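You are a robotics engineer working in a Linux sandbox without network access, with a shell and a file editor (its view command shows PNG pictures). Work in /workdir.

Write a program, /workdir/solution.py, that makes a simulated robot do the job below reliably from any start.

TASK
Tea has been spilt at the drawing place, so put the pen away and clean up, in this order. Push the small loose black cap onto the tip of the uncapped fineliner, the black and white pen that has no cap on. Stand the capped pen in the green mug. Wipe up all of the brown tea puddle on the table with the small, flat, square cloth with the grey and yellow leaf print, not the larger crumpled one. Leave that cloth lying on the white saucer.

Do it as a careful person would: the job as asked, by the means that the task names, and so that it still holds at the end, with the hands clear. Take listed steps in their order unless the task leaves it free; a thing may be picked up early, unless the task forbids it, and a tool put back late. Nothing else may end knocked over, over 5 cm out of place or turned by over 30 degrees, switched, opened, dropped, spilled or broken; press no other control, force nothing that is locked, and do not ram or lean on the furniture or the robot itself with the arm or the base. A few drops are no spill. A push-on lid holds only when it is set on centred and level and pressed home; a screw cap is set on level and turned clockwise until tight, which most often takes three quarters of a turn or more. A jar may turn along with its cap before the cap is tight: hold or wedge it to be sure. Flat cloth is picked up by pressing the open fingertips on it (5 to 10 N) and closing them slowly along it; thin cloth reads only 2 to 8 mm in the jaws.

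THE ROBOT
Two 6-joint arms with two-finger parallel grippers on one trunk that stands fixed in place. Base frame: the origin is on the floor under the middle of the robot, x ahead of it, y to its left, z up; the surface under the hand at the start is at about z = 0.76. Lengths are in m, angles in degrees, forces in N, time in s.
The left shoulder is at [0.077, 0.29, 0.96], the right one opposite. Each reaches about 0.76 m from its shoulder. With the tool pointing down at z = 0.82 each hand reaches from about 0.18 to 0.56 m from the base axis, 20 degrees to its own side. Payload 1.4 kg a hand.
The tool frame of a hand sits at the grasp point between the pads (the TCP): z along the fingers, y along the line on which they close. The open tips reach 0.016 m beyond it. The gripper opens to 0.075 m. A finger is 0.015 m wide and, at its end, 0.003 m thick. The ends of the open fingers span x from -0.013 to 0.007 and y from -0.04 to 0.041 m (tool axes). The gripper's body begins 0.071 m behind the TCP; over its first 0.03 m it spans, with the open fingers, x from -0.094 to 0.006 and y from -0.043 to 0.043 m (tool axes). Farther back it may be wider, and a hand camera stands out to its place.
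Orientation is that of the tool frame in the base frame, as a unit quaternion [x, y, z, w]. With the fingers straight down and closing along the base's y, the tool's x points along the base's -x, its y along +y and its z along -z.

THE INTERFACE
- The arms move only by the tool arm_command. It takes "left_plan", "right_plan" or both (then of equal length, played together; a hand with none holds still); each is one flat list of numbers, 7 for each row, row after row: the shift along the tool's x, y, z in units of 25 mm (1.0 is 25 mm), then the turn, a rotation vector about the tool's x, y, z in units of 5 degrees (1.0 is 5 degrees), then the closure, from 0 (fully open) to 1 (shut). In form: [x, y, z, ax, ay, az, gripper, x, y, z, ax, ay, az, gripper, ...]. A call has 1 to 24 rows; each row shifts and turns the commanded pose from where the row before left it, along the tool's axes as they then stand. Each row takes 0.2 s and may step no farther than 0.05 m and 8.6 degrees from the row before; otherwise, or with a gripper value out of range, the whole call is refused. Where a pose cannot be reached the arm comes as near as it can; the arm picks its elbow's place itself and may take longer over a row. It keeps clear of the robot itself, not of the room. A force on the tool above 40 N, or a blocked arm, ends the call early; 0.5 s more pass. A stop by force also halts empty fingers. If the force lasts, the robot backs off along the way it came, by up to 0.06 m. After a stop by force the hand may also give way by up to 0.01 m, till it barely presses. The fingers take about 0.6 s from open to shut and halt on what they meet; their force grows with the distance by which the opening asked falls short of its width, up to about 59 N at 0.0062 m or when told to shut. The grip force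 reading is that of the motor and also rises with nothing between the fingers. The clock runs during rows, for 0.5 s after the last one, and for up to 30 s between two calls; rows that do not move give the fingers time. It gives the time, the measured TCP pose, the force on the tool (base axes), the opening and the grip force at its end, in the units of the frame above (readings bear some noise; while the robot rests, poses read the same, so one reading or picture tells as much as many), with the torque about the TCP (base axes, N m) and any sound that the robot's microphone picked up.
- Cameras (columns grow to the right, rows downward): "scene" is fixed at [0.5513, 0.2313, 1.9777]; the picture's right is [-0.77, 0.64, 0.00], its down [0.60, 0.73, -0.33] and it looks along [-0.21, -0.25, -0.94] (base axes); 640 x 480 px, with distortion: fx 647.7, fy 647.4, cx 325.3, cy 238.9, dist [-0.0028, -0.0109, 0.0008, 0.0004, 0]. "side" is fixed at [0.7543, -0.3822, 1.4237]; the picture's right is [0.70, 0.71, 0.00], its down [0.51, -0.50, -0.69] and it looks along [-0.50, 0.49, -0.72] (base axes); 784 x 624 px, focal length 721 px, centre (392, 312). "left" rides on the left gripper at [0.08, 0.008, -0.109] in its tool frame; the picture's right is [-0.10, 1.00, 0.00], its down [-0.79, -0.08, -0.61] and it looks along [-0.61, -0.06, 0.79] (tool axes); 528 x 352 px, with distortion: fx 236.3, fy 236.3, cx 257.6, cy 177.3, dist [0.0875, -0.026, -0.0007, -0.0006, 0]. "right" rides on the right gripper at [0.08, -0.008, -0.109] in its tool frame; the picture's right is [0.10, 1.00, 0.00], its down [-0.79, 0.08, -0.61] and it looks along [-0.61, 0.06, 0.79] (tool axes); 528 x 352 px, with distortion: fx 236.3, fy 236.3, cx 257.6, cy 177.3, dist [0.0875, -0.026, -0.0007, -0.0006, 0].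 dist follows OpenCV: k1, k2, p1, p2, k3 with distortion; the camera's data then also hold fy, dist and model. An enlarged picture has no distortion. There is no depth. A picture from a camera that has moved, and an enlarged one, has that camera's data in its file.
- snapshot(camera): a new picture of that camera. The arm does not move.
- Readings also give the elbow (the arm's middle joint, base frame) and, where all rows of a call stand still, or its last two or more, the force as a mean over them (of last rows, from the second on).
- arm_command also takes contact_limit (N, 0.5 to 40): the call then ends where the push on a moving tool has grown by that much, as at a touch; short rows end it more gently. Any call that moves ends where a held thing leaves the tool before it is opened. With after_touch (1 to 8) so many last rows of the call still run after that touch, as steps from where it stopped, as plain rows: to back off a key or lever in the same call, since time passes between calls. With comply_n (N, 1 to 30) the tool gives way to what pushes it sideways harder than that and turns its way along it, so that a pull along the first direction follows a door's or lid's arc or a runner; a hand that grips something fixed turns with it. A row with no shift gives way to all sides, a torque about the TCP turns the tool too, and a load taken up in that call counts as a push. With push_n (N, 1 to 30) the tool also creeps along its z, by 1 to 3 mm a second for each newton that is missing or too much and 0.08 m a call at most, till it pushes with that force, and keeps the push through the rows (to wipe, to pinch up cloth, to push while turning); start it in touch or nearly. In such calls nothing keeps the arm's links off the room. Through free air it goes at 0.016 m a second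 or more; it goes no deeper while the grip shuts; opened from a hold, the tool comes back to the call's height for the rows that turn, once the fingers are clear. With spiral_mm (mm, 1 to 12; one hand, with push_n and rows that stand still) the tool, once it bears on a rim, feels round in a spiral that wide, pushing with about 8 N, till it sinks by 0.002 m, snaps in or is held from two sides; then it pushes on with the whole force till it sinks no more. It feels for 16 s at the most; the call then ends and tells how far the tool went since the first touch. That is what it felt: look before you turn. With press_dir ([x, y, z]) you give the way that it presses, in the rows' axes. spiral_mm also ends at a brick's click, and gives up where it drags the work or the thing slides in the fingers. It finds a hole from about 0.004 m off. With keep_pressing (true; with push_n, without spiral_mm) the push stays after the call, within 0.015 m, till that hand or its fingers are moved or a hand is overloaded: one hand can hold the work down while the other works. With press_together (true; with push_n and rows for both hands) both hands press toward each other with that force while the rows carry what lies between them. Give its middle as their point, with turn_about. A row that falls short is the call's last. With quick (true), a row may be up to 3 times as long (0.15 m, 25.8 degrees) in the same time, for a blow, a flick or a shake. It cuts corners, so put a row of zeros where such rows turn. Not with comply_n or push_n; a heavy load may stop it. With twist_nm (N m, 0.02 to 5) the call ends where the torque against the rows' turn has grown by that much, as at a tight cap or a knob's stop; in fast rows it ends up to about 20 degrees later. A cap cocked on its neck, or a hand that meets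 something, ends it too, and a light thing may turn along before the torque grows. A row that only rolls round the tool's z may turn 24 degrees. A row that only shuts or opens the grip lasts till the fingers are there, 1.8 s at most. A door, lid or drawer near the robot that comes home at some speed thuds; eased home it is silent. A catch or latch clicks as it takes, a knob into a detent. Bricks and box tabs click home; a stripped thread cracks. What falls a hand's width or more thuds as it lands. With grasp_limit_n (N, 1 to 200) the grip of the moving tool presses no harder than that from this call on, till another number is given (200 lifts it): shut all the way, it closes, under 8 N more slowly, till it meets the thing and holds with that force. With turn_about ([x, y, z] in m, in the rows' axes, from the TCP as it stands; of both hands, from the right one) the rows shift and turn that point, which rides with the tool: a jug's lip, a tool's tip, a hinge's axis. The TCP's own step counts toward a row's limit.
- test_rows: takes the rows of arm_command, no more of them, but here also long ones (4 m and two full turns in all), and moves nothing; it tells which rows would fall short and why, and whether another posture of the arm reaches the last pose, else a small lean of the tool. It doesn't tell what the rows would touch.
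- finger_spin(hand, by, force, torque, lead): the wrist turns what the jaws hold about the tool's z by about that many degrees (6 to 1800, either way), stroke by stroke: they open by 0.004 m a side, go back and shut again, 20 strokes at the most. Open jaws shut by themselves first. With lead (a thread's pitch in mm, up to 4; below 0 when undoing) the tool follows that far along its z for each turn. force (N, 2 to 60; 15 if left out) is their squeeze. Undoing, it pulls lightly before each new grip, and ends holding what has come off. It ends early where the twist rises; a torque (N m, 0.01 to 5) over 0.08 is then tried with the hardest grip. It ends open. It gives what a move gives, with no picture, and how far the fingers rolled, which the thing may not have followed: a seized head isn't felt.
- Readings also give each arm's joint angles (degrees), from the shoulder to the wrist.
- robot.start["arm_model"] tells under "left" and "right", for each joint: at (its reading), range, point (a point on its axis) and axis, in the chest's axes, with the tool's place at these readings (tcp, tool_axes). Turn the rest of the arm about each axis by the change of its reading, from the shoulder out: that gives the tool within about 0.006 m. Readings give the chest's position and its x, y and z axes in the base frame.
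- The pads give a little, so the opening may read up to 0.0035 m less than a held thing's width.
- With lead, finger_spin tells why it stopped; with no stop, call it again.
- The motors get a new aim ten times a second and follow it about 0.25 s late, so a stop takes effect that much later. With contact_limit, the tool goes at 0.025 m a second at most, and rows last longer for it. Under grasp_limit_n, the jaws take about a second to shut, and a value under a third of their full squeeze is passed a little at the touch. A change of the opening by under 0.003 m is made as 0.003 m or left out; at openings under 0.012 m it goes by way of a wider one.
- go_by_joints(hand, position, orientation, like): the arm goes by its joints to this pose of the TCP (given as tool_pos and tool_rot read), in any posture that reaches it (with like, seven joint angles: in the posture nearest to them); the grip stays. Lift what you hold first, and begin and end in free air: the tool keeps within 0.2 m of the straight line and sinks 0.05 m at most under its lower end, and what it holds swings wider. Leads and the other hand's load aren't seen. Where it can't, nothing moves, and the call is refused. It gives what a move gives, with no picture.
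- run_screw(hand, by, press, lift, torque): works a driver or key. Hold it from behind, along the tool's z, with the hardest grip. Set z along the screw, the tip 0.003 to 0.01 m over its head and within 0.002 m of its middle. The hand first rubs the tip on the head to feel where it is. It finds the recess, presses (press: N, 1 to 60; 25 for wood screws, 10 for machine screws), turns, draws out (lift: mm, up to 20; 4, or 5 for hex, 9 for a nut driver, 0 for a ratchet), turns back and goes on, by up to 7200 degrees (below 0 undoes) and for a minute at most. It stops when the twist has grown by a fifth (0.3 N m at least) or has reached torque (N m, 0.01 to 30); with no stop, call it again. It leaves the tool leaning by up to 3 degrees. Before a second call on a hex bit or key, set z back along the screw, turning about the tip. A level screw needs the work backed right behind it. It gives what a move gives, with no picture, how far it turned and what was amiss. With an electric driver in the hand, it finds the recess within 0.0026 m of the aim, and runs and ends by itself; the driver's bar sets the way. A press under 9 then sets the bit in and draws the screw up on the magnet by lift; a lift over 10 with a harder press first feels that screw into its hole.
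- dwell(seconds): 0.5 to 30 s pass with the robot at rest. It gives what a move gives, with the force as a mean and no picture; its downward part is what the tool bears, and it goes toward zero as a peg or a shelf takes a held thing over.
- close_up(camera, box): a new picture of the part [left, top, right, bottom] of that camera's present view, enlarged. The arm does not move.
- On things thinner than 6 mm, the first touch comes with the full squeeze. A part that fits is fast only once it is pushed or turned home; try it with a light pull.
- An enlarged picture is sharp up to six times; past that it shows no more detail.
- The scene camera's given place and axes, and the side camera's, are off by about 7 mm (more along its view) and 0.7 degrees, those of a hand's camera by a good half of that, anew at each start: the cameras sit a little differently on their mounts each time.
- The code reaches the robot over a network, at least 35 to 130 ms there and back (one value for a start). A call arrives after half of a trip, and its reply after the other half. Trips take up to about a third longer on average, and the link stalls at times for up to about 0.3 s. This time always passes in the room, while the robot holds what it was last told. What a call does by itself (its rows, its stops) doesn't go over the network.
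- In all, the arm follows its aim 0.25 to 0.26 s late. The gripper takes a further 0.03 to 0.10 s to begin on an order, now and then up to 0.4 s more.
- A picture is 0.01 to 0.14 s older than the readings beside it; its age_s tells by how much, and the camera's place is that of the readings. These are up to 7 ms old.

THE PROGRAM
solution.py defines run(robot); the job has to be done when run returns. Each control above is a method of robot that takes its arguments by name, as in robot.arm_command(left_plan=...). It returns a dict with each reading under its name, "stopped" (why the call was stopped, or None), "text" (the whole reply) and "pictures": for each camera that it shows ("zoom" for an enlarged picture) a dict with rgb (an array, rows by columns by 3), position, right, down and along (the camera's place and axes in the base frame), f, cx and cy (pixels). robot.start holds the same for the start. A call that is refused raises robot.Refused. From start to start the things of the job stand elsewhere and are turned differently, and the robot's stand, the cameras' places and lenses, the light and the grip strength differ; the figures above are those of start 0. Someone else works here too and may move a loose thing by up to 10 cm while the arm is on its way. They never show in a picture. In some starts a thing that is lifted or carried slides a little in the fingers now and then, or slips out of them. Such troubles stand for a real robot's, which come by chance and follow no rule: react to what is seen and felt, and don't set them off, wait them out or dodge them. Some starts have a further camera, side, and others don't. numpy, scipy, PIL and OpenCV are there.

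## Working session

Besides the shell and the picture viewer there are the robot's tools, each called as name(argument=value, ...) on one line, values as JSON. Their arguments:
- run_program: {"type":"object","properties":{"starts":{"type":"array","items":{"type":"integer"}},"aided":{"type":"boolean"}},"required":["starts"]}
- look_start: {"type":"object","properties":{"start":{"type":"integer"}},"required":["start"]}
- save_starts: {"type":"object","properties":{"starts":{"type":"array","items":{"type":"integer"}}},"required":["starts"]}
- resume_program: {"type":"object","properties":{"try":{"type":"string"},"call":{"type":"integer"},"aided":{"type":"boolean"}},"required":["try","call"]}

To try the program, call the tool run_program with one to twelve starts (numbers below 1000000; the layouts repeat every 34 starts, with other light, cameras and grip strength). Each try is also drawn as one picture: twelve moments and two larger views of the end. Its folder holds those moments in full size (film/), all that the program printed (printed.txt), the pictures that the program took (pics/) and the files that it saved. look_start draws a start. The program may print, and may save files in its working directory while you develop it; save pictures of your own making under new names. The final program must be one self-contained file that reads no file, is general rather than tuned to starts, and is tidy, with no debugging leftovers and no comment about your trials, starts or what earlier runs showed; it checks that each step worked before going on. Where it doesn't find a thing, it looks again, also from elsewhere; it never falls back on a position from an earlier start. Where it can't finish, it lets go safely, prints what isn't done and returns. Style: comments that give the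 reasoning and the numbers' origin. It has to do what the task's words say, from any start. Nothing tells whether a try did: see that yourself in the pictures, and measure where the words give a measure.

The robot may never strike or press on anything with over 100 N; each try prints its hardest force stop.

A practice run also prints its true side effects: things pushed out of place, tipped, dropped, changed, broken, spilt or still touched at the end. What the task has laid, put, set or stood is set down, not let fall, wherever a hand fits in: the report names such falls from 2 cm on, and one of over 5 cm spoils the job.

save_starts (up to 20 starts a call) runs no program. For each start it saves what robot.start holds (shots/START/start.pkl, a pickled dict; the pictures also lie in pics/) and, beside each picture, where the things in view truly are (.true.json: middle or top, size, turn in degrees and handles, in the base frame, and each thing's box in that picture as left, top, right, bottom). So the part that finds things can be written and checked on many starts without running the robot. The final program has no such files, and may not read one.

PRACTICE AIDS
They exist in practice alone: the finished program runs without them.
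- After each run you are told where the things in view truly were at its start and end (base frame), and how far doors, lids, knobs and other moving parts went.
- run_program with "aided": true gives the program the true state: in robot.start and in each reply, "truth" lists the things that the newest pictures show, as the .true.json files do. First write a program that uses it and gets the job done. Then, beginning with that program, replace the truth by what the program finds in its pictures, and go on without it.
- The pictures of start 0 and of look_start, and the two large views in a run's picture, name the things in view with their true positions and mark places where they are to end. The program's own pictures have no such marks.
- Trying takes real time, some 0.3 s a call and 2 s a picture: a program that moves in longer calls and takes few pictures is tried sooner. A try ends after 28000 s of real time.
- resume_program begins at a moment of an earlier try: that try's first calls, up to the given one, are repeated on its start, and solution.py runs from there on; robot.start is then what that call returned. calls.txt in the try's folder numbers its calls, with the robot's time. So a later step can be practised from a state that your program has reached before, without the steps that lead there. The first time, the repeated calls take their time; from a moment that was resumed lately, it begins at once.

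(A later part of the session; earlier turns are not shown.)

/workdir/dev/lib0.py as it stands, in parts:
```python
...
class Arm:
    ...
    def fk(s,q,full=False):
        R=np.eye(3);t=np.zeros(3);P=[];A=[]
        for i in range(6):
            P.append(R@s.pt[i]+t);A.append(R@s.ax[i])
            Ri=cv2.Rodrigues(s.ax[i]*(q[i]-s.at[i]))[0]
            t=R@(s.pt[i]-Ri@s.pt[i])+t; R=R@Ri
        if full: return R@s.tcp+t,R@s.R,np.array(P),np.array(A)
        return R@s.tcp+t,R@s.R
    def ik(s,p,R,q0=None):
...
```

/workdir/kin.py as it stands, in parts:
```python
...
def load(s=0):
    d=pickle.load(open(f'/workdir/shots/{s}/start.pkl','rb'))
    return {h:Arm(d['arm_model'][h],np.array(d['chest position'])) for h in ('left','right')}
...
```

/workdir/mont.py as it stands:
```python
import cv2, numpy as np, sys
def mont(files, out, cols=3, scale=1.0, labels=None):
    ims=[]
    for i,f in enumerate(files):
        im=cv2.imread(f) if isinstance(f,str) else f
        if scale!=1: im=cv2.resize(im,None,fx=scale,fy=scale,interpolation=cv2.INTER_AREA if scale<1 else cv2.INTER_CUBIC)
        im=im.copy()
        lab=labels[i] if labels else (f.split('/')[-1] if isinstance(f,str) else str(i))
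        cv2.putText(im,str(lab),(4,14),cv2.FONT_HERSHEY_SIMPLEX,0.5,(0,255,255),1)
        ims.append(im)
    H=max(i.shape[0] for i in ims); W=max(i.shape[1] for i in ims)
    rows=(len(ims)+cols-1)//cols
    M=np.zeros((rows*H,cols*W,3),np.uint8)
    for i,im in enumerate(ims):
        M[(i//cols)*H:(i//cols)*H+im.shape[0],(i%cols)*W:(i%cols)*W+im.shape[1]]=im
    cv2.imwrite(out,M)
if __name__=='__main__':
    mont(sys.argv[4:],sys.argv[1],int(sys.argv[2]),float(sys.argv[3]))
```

```bash
cd /workdir; ls -ld --time-style=full-iso runs/006*; ls runs/006*0/ runs/006*0/pics | tr '\n' ' '; python3 mont.py v/a.png 4 0.8 runs/006_start0/pics/0{0[1-9],[1-9]?}_*.png
```

```text
drwxr-xr-x 4 agent agent 4096 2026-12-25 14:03:51.857105687 +0000 runs/006_start0
drwxr-xr-x 4 agent agent 4096 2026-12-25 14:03:55.825105854 +0000 runs/006_start1
drwxr-xr-x 4 agent agent 4096 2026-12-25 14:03:53.297105747 +0000 runs/006_start12
runs/006_start0/: calls.txt film film.png log.pkl pics printed.txt solution.py  runs/006_start0/pics: 000_left.json 000_left.png 000_right.json 000_right.png 000_scene.json 000_scene.png 000_side.json 000_side.png 002_scene.json 002_scene.png 003_zoom.json 003_zoom.png 007_right.json 007_right.png 009_right.json 009_right.png 011_right.json 011_right.png 016_right.json 016_right.png 020_right.json 020_right.png 025_right.json 025_right.png 027_right.json 027_right.png 029_right.json 029_right.png 033_left.json 033_left.png 035_left.json 035_left.png 036_zoom.json 036_zoom.png 038_left.json 038_left.png 040_zoom.json 040_zoom.png 041_side.json 041_side.png 
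```

View /workdir/v/a.png

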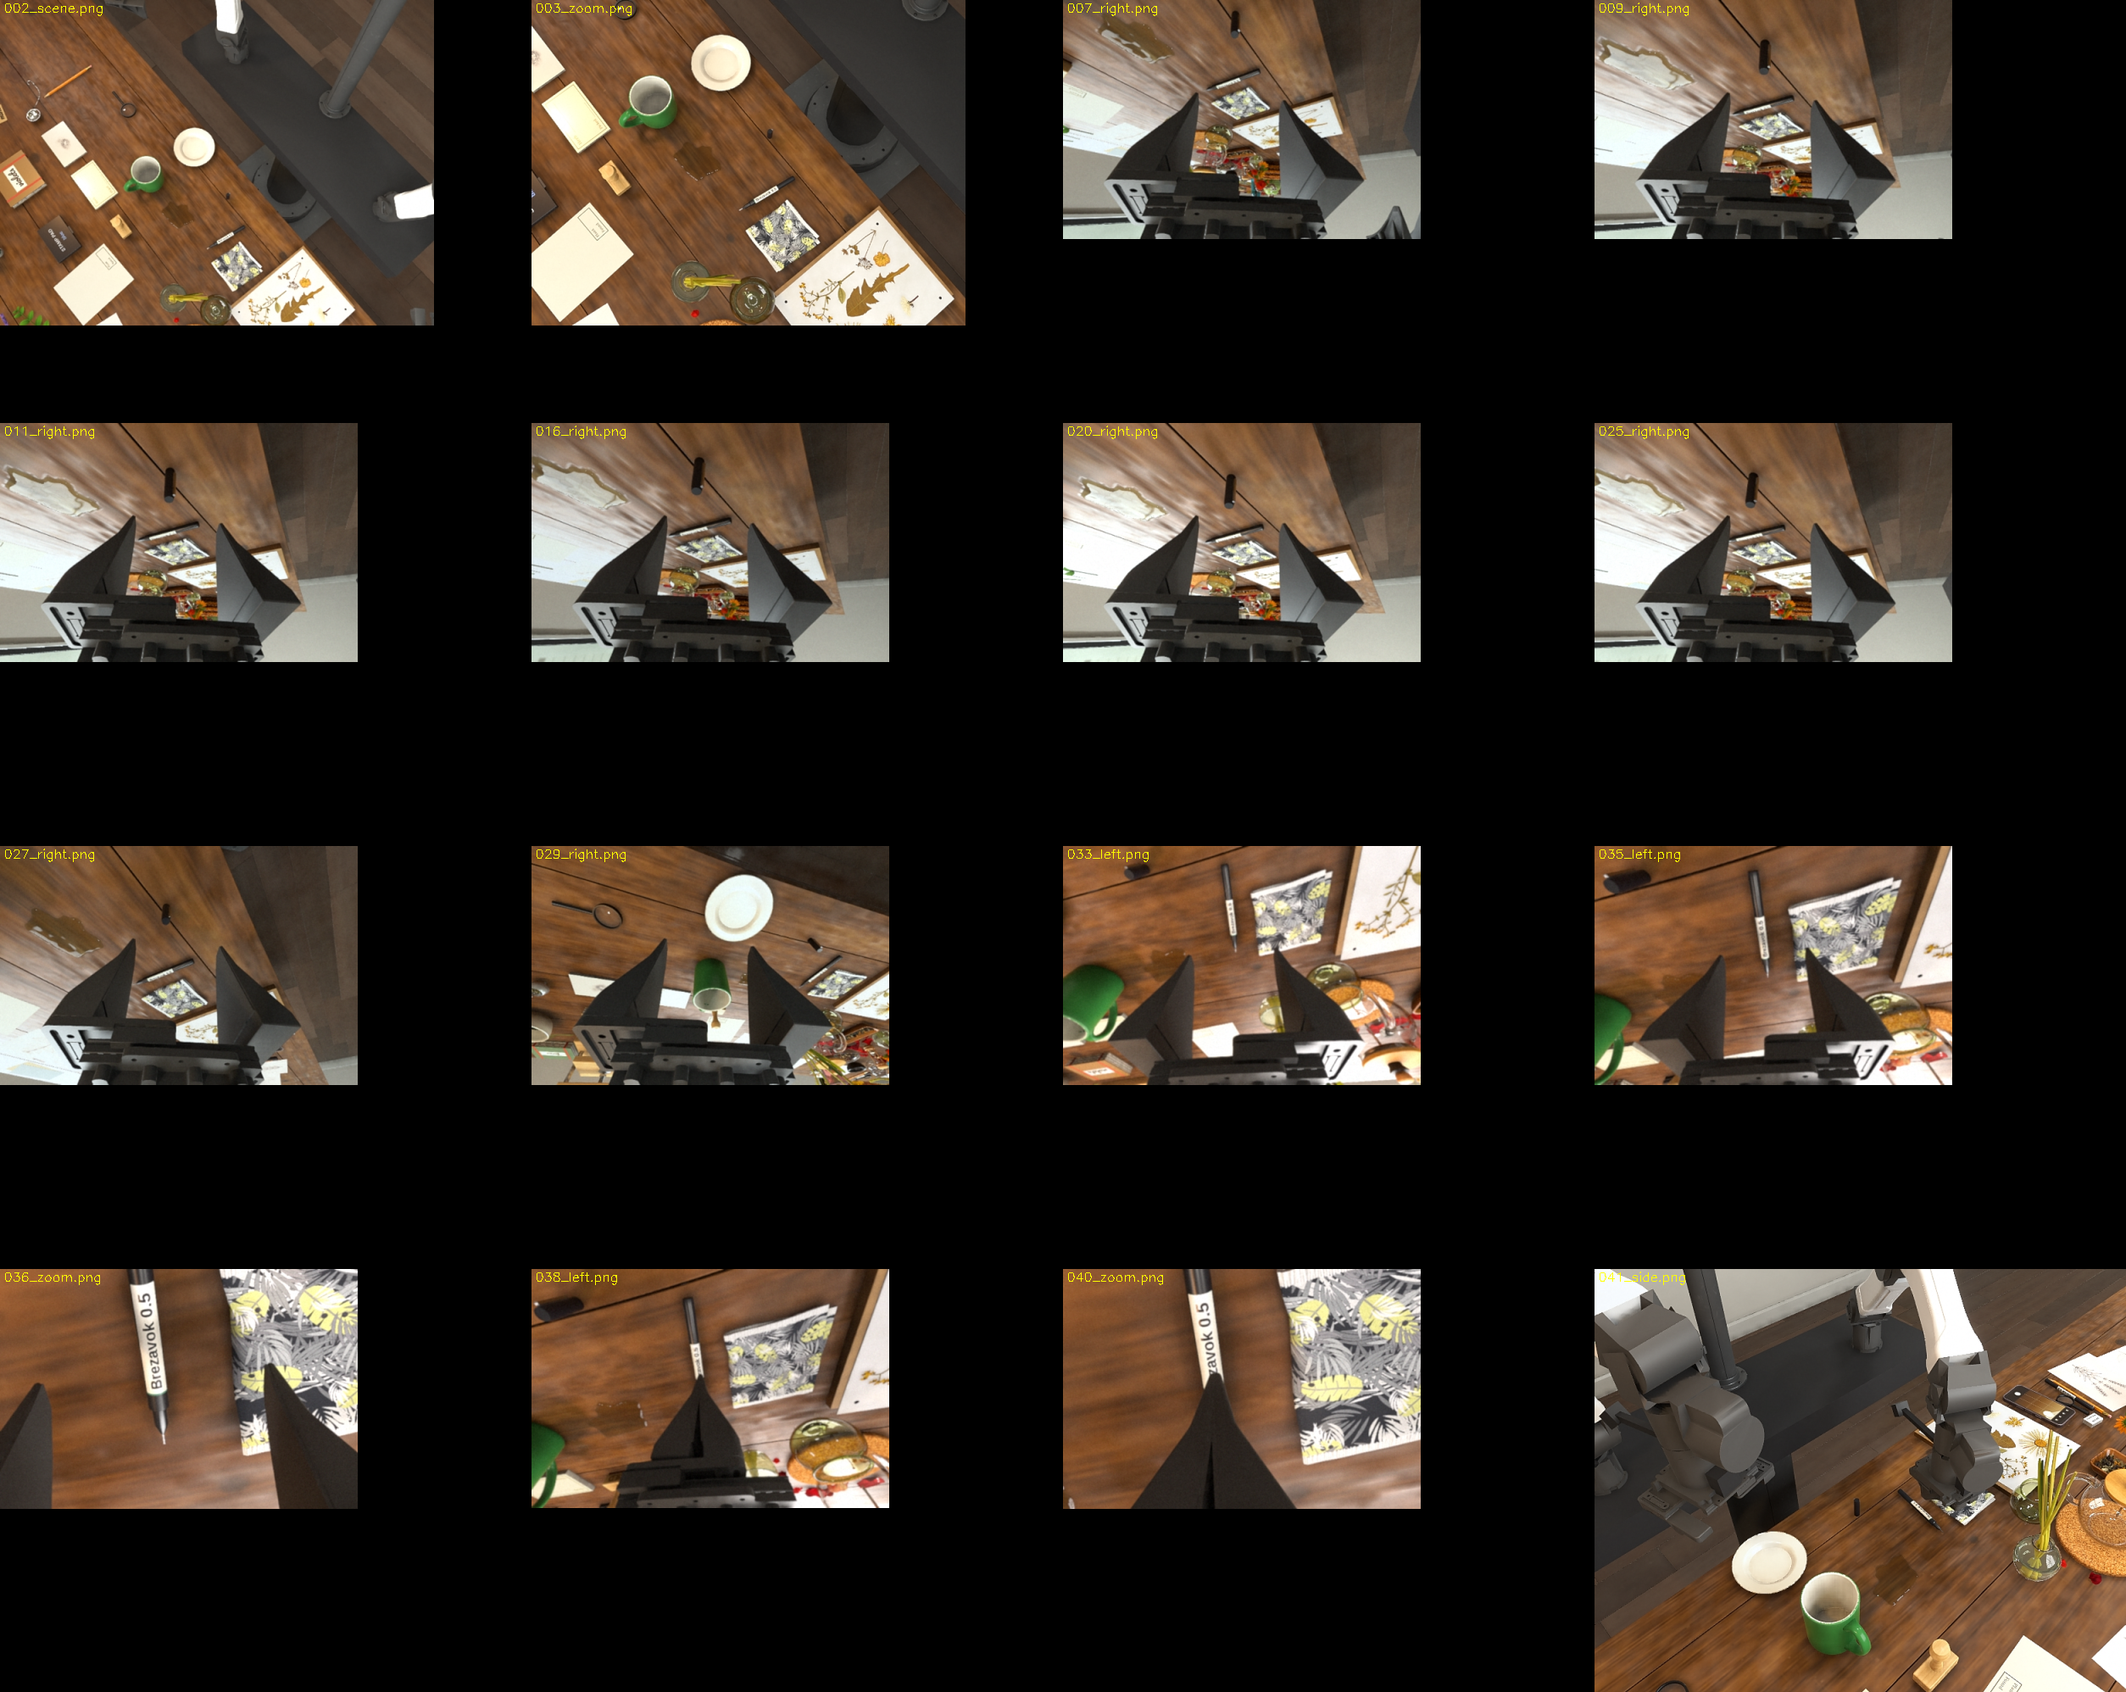

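```bash
cd /workdir; cat > dev/an.py <<'E'
import sys,glob,json,pickle,os
sys.path.insert(0,'/workdir/dev'); sys.path.insert(0,'/workdir')
from lib0 import *
from mont import mont
def loadpic(f):
    p=json.load(open(f[:-4]+'.json'))
    for k in ('position','right','down','along','dist'):
        if k in p: p[k]=np.array(p[k],float)
    p['rgb']=cv2.imread(f)[:,:,::-1].copy(); p['file']=f
    return p
def pics(run): return [loadpic(f) for f in sorted(glob.glob(run+'/pics/*.png'))]
def save(name,rgb): cv2.imwrite('/workdir/v/'+name,np.ascontiguousarray(rgb[:,:,::-1]) if rgb.ndim==3 else rgb)
E
python3 - <<'E'
import sys; sys.path.insert(0,'/workdir/dev')
from an import *
np.set_printoptions(precision=2,suppress=True,linewidth=200)
for s in (0,12):
    st=pickle.load(open(f'shots/{s}/start.pkl','rb'))
    log=pickle.load(open(f'runs/006_start{s}/log.pkl','rb'))
    A=Arm(st['arm_model']['right'],np.array(st['chest position']))
    prev=None
    for e in log:
        if e['name']=='arm_command' and 'right_plan' in e['kw']:
            r=e['r']; q=np.radians(r['right_joint angles'])[J]
            qc,_=A.ik(*e['cmd']['right'],q)
            p,R=A.fk(q)
            print(e['n'],'dq',np.degrees(q-prev) if prev is not None else None,'cmd-meas',np.degrees(qc-q),'fkerr',(p-r['right_tool_pos'])*1000,'perr',(e['cmd']['right'][0]-r['right_tool_pos'])*1000)
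            prev=q
E
```

```text
1 dq None cmd-meas [-0.62  0.55 -0.85  0.3  -0.2  -0.72] fkerr [ 0.03 -0.21 -0.09] perr [-0.8 -3.9  0.9]
4 dq [ 78.8  -8.9  12.8 -12.6  -4.1 -12.5] cmd-meas [ 0.15  0.53 -0.71 -0.32 -0.03 -0.4 ] fkerr [-0.19  0.21  0.23] perr [4.  2.6 1.1]
5 dq [ 23.1  25.2 -18.  -17.9   3.6  22.2] cmd-meas [ 0.26  0.56 -0.47 -0.69  0.29  0.28] fkerr [-0.28  0.28 -0.22] perr [ 2.1  4.6 -1.2]
7 dq [  0.2   5.6   7.8 -14.3   0.1   0.1] cmd-meas [ 0.06  0.5   0.56 -0.76  0.19  0.18] fkerr [-0.41 -0.35 -0.54] perr [-1.4 -1.4 -6. ]
9 dq [-0.3 -0.1  1.  -0.9 -0.1  0.1] cmd-meas [ 0.1  -0.35  0.57 -0.83  0.38  0.46] fkerr [-0.25 -0.21  0.08] perr [0.26 0.28 0.46]
11 dq [-0.8  2.8 -3.4  0.  -2.2 -0.8] cmd-meas [-0.18  0.39 -0.21 -0.3  -0.16 -0.27] fkerr [-0.17  0.6   0.22] perr [ 1.74  1.07 -1.31]
12 dq [ 2.7 -4.7  9.4 -4.2  1.5  1.7] cmd-meas [ 0.34 -0.85  0.26  0.03  0.4   0.41] fkerr [-0.25 -0.18 -0.18] perr [-1.25  0.91  4.12]
13 dq [-0.1  3.4 -7.7  3.3  3.7  0.7] cmd-meas [ 0.05  0.39 -0.4   0.35  0.18  0.46] fkerr [0.36 0.05 0.39] perr [ 0.32  0.33 -0.71]
15 dq [-2.7  0.1 -0.1  0.2 -4.4 -2.4] cmd-meas [-0.3   0.09  0.57 -0.2  -0.44 -0.19] fkerr [ 0.03 -0.12  0.02] perr [-1.27 -2.96 -3.07]
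16 dq [ 2.1 -1.2  3.2  0.3  2.6  2.4] cmd-meas [ 0.37 -1.03  0.19  0.14  0.43  0.24] fkerr [-0.23 -0.26 -0.07] perr [-1.    1.21  5.86]
17 dq [ 0.4 -1.9  1.8 -2.3  1.9  2.1] cmd-meas [ 0.19 -0.71  0.36 -0.38  0.34  0.26] fkerr [0.03 0.36 0.29] perr [0.26 1.4  3.74]
19 dq [ -2.1   6.4 -11.9   8.9  -3.6  -0.7] cmd-meas [-0.36  0.4   0.07 -0.06 -0.19 -0.72] fkerr [-0.15 -0.15 -0.14] perr [ 1.06 -2.79 -3.24]
20 dq [-0.3 -0.1  0.8 -2.9 -1.3 -2.8] cmd-meas [-0.37 -0.06  0.49 -0.3  -0.51 -0.43] fkerr [ 0.33 -0.05  0.17] perr [ 0.42 -2.35 -1.47]
21 dq [ 3.5 -5.9 11.1 -6.5  3.8  0.9] cmd-meas [ 0.12 -0.96  0.48 -0.09  0.39  0.11] fkerr [0.18 0.25 0.28] perr [ 0.02 -0.25  4.62]
23 dq [ -2.1  17.3 -37.1  41.1  -1.3  -0.5] cmd-meas [-0.24  0.36 -0.25 -0.01 -0.4  -0.51] fkerr [-0.13 -0.14 -0.02] perr [ 1.  -0.3 -1.6]
25 dq [-35.6 -39.8  37.    2.9  -0.3   1.4] cmd-meas [-0.21 -0.45  0.09  0.36 -0.1  -0.41] fkerr [-0.16 -0.11 -0.  ] perr [-1.8 -1.4  1.7]
1 dq None cmd-meas [-0.33  0.15 -0.46  0.4  -0.   -0.43] fkerr [ 0.    0.14 -0.33] perr [-1.3 -1.2  1. ]
4 dq [ 79.6  -9.4  13.3 -12.   -5.3 -21.4] cmd-meas [ 0.13  0.59 -0.81 -0.03 -0.05 -0.38] fkerr [-0.03 -0.04 -0.18] perr [3.5 2.1 0.9]
5 dq [ 32.4  27.4 -21.1 -17.9   4.9  31.3] cmd-meas [ 0.2   0.3  -0.13 -0.37  0.4   0.4 ] fkerr [ 0.35 -0.25 -0.12] perr [ 0.9  1.7 -1.3]
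7 dq [  0.2   5.2   8.1 -13.8   0.    0.2] cmd-meas [ 0.    0.45  0.65 -0.79  0.4   0.2 ] fkerr [-0.03 -0.06 -0.45] perr [-0.1 -2.  -6. ]
9 dq [-0.2 -0.1  1.6 -1.5  0.1  0.4] cmd-meas [-0.05 -0.46  0.17 -0.33  0.39  0.19] fkerr [ 0.21 -0.21 -0.39] perr [2.06 0.18 2.26]
11 dq [-1.1  2.4 -3.7  0.  -2.  -1.4] cmd-meas [-0.37  0.62 -0.31  0.28 -0.48 -0.28] fkerr [0.18 0.36 0.19] perr [ 1.14 -1.13 -3.01]
12 dq [ 3.4 -3.8  8.4 -3.2  1.3  2.7] cmd-meas [ 0.13 -0.9   0.34 -0.2   0.53  0.04] fkerr [-0.18  0.02 -0.4 ] perr [0.75 0.41 4.22]
13 dq [-0.6  2.6 -6.6  2.6  3.4  0. ] cmd-meas [-0.29  0.74 -0.91  0.7   0.39  0.2 ] fkerr [-0.   -0.29  0.05] perr [ 3.22 -1.07 -1.41]
15 dq [-2.9  0.1  0.5 -0.2 -4.3 -2.3] cmd-meas [-0.28  0.13 -0.04  0.37 -0.28 -0.39] fkerr [-0.26  0.24 -0.29] perr [ 0.13 -1.96 -1.27]
16 dq [ 2.7 -1.   2.4  0.7  3.1  2.6] cmd-meas [ 0.08 -0.78 -0.22  0.5   0.19  0.11] fkerr [-0.31 -0.47 -0.62] perr [0.2  0.51 5.36]
17 dq [ 0.1 -1.7  1.7 -2.3  1.4  1.9] cmd-meas [ 0.12 -0.74  0.22 -0.12  0.58  0.26] fkerr [-0.28  0.09 -0.54] perr [0.66 0.4  3.64]
19 dq [ -2.7   5.9 -11.2   8.5  -3.5  -1.6] cmd-meas [-0.23  0.63 -0.57  0.64 -0.18 -0.21] fkerr [-0.08  0.1   0.09] perr [ 0.66 -1.29 -2.24]
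20 dq [-0.3  0.   0.1 -2.1 -1.4 -2.3] cmd-meas [-0.4   0.07  0.58 -0.4  -0.46 -0.55] fkerr [-0.02  0.46  0.26] perr [ 0.62 -2.35 -2.67]
21 dq [ 3.9 -5.6 10.7 -6.5  4.2  1.2] cmd-meas [ 0.21 -0.63  0.32 -0.07  0.21  0.17] fkerr [ 0.47 -0.03  0.13] perr [-0.58  0.25  3.02]
23 dq [ -2.2  17.4 -37.5  41.2  -1.7  -0.9] cmd-meas [-0.1   0.82 -0.84  0.52 -0.2  -0.1 ] fkerr [-0.17 -0.22 -0.5 ] perr [ 0.3  0.1 -2.8]
25 dq [-45.1 -41.2  40.2   1.7   0.1   1.6] cmd-meas [-0.31 -0.85  0.29  0.36 -0.3  -0.21] fkerr [ 0.07 -0.15 -0.09] perr [-2.5 -1.3  2.5]
```

```bash
cd /workdir; cat > dev/reg.py <<'E'
from an import *
from scipy.optimize import least_squares
TZ=0.76
class View:
    def __init__(s,p):
        s.rgb=p['rgb']; s.c=np.array(p['position'],float)
        s.R=Rot.from_matrix(np.array([p['right'],p['down'],p['along']]).T).as_matrix()
        s.f=np.array([p['f'],p.get('fy',p['f'])]); s.pp=np.array([p['cx'],p['cy']],float)-0.5
        s.k=np.array(p.get('dist',np.zeros(5)),float)
    def project(s,X,c=None,R=None):
        c=s.c if c is None else c; R=s.R if R is None else R
        d=(np.asarray(X)-c)@R
        z=np.maximum(d[...,2],1e-3)
        x,y=d[...,0]/z,d[...,1]/z
        if s.k.any():
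            r2=np.minimum(x*x+y*y,2.5);k1,k2,p1,p2,_=s.k
            g=1+k1*r2+k2*r2*r2
            x,y=x*g+2*p1*x*y+p2*(r2+2*x*x),y*g+p1*(r2+2*y*y)+2*p2*x*y
        return np.stack([x,y],-1)*s.f+s.pp
    def ortho(s,box,res,z=TZ):
        xs=np.arange(box[0],box[1],res);ys=np.arange(box[2],box[3],res)
        X=np.stack(np.meshgrid(xs,ys,indexing='ij')+(np.full((len(xs),len(ys)),z),),-1)
        U=s.project(X).astype(np.float32)
        H,W=s.rgb.shape[:2]
        ok=(U[...,0]>1)&(U[...,0]<W-2)&(U[...,1]>1)&(U[...,1]<H-2)&((X-s.c)@s.R[:,2]>0.02)
        return cv2.remap(s.rgb,U[...,0],U[...,1],cv2.INTER_LINEAR),ok,X,U
def hp(rgb,ok,s1=1.2,s2=6):
    g=np.log(rgb.astype(np.float32).mean(2)+12); w=ok.astype(np.float32)
    b=lambda a,s:cv2.GaussianBlur(a*w,(0,0),s)/(cv2.GaussianBlur(w,(0,0),s)+1e-6)
    d=b(g,s1)-b(g,s2)
    d=d/np.sqrt(b(d*d,s2)+0.012**2)
    return d*w
if __name__=='__main__':
    P=pics('runs/006_start0')
    box=(0.24,0.6,-0.2,0.3)
    out=[]
    for p in P:
        n=p['file'].split('/')[-1]
        if n[:3] in('003','007','027','033','035','041'):
            v=View(p); o,ok,X,U=v.ortho(box,0.001)
            out+= [o[:,:,::-1]*ok[...,None].astype(np.uint8), cv2.cvtColor(np.clip(128+60*hp(o,ok),0,255).astype(np.uint8),cv2.COLOR_GRAY2BGR)]
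    mont(out,'v/a.png',4)
E
cd /workdir; PYTHONPATH=dev python3 dev/reg.py
```

```text
Traceback (most recent call last):
  File "/workdir/dev/reg.py", line 1, in <module>
    from an import *
  File "/workdir/dev/an.py", line 3, in <module>
    from lib0 import *
  File "/workdir/dev/lib0.py", line 1, in <module>
    import numpy as np, time, pickle, cv2
ModuleNotFoundError: No module named 'cv2'
```

View /workdir/v/a.png

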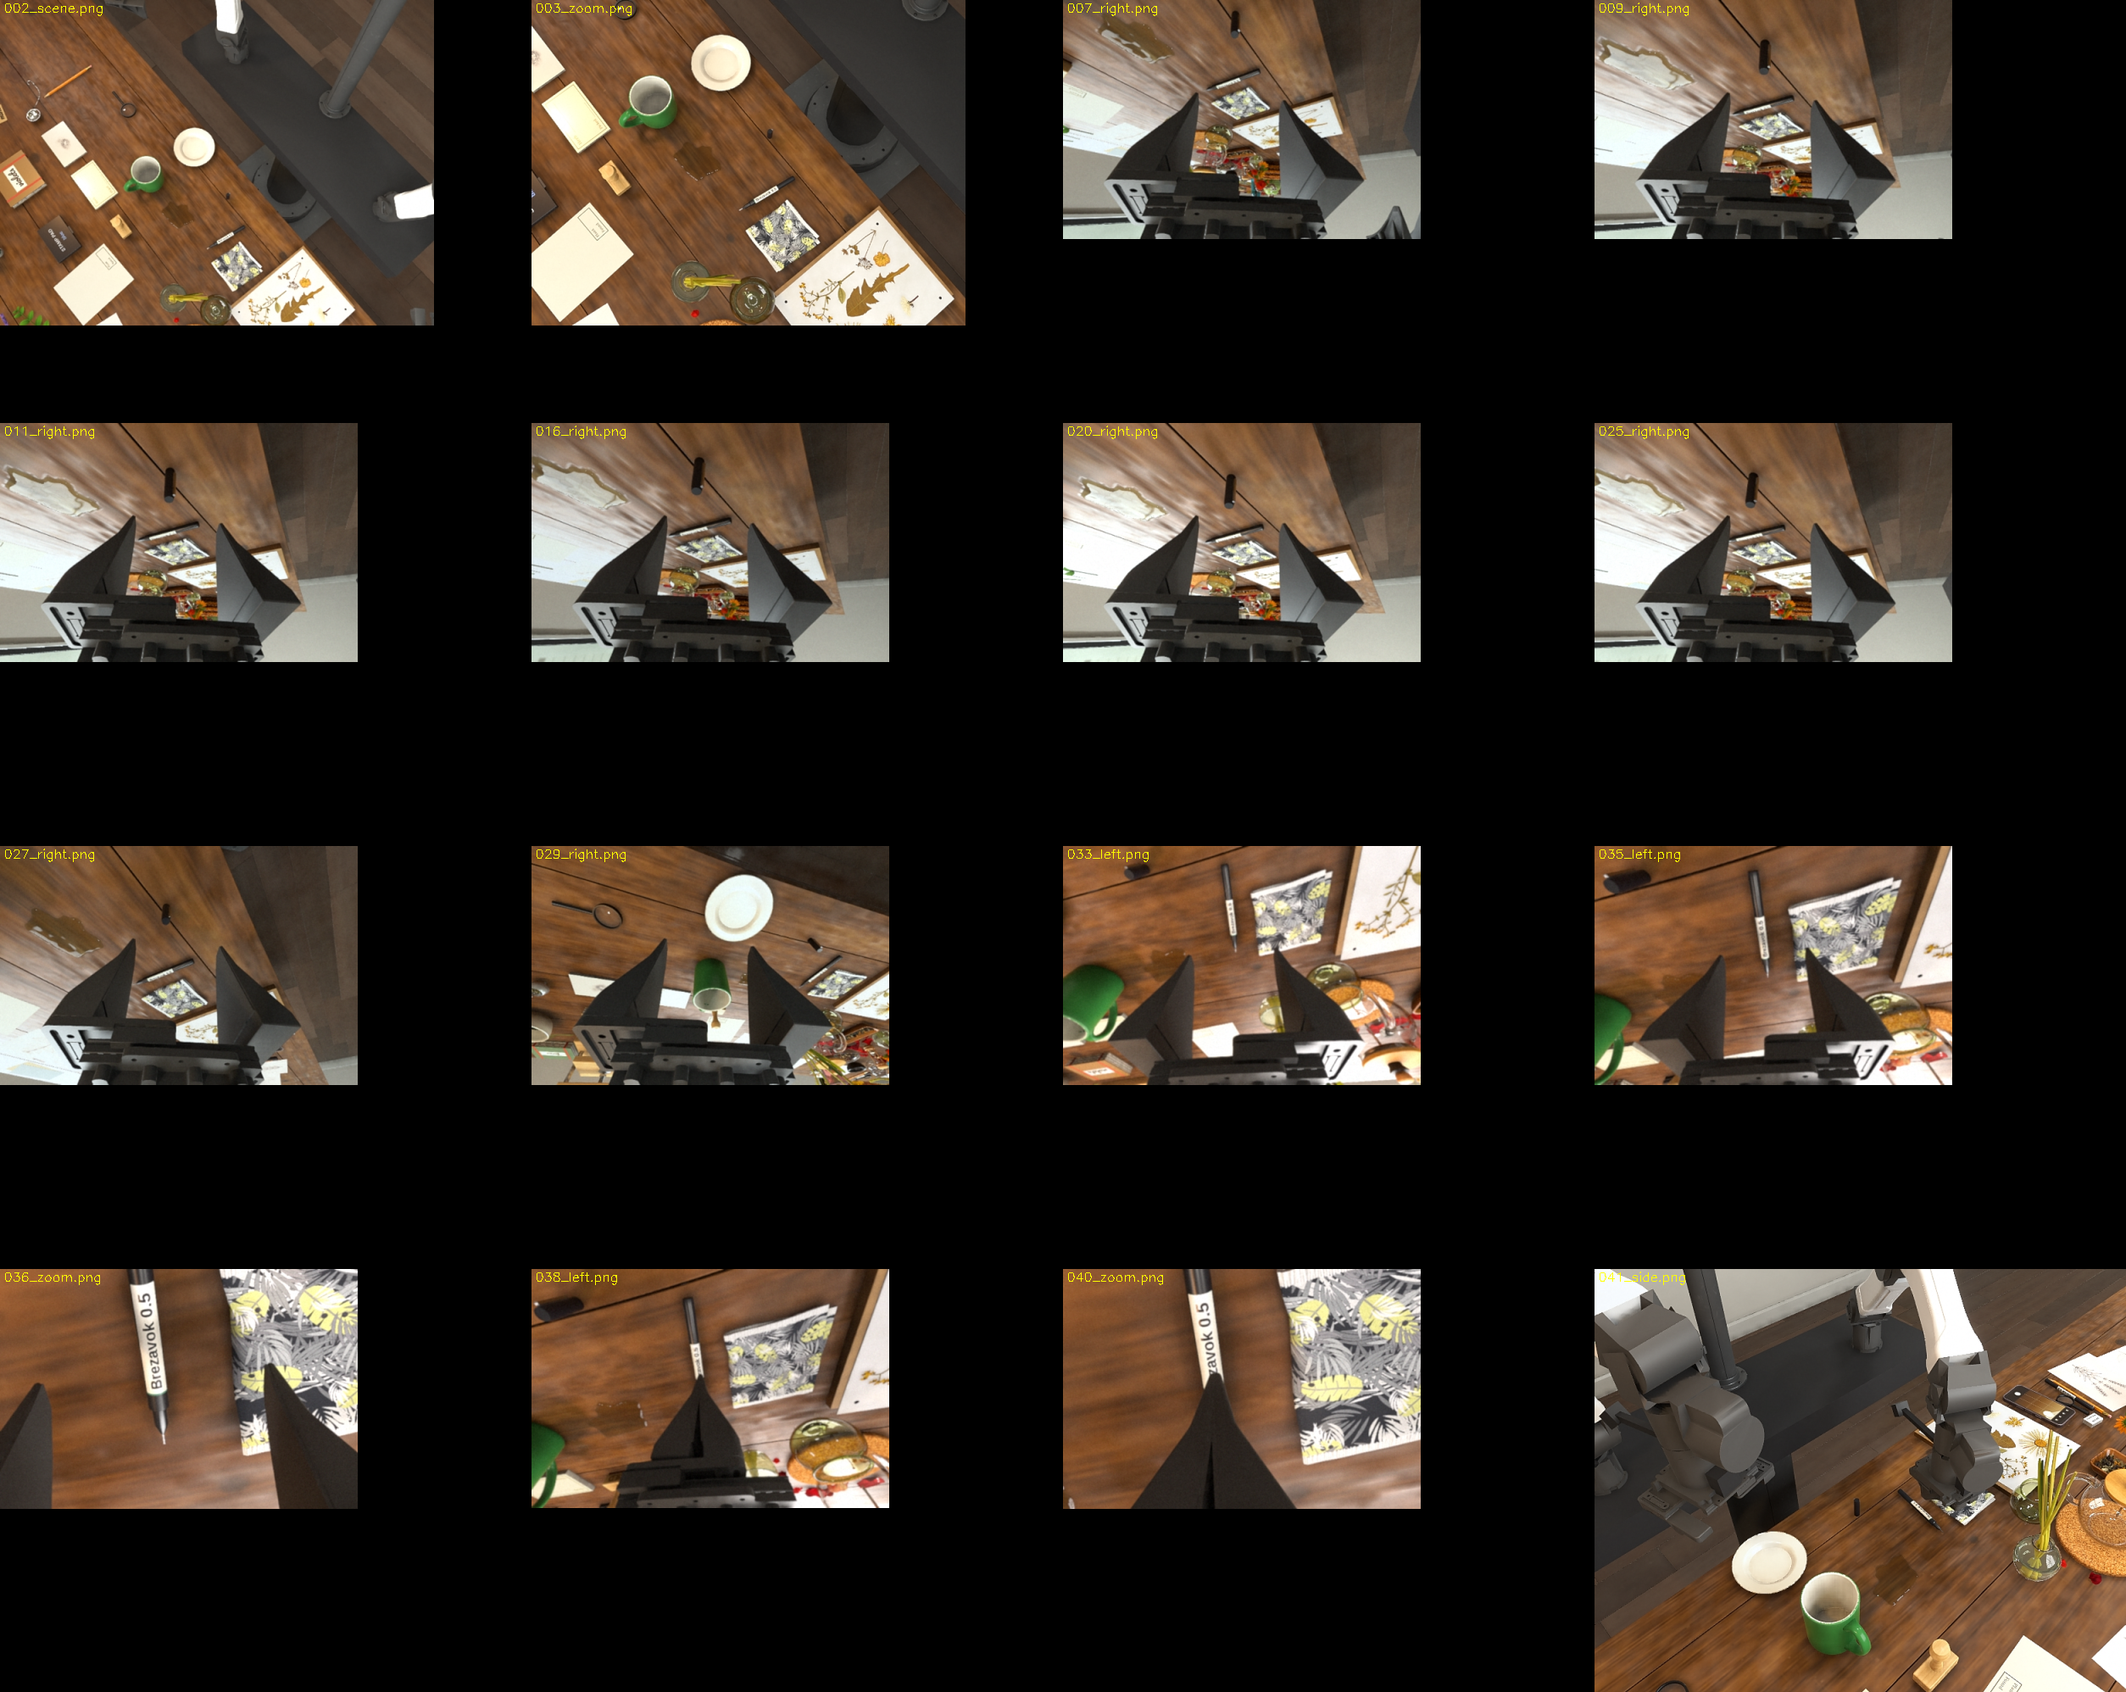

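```bash
cd /workdir; python3 dev/reg.py && echo ok
```

```text
ok
```

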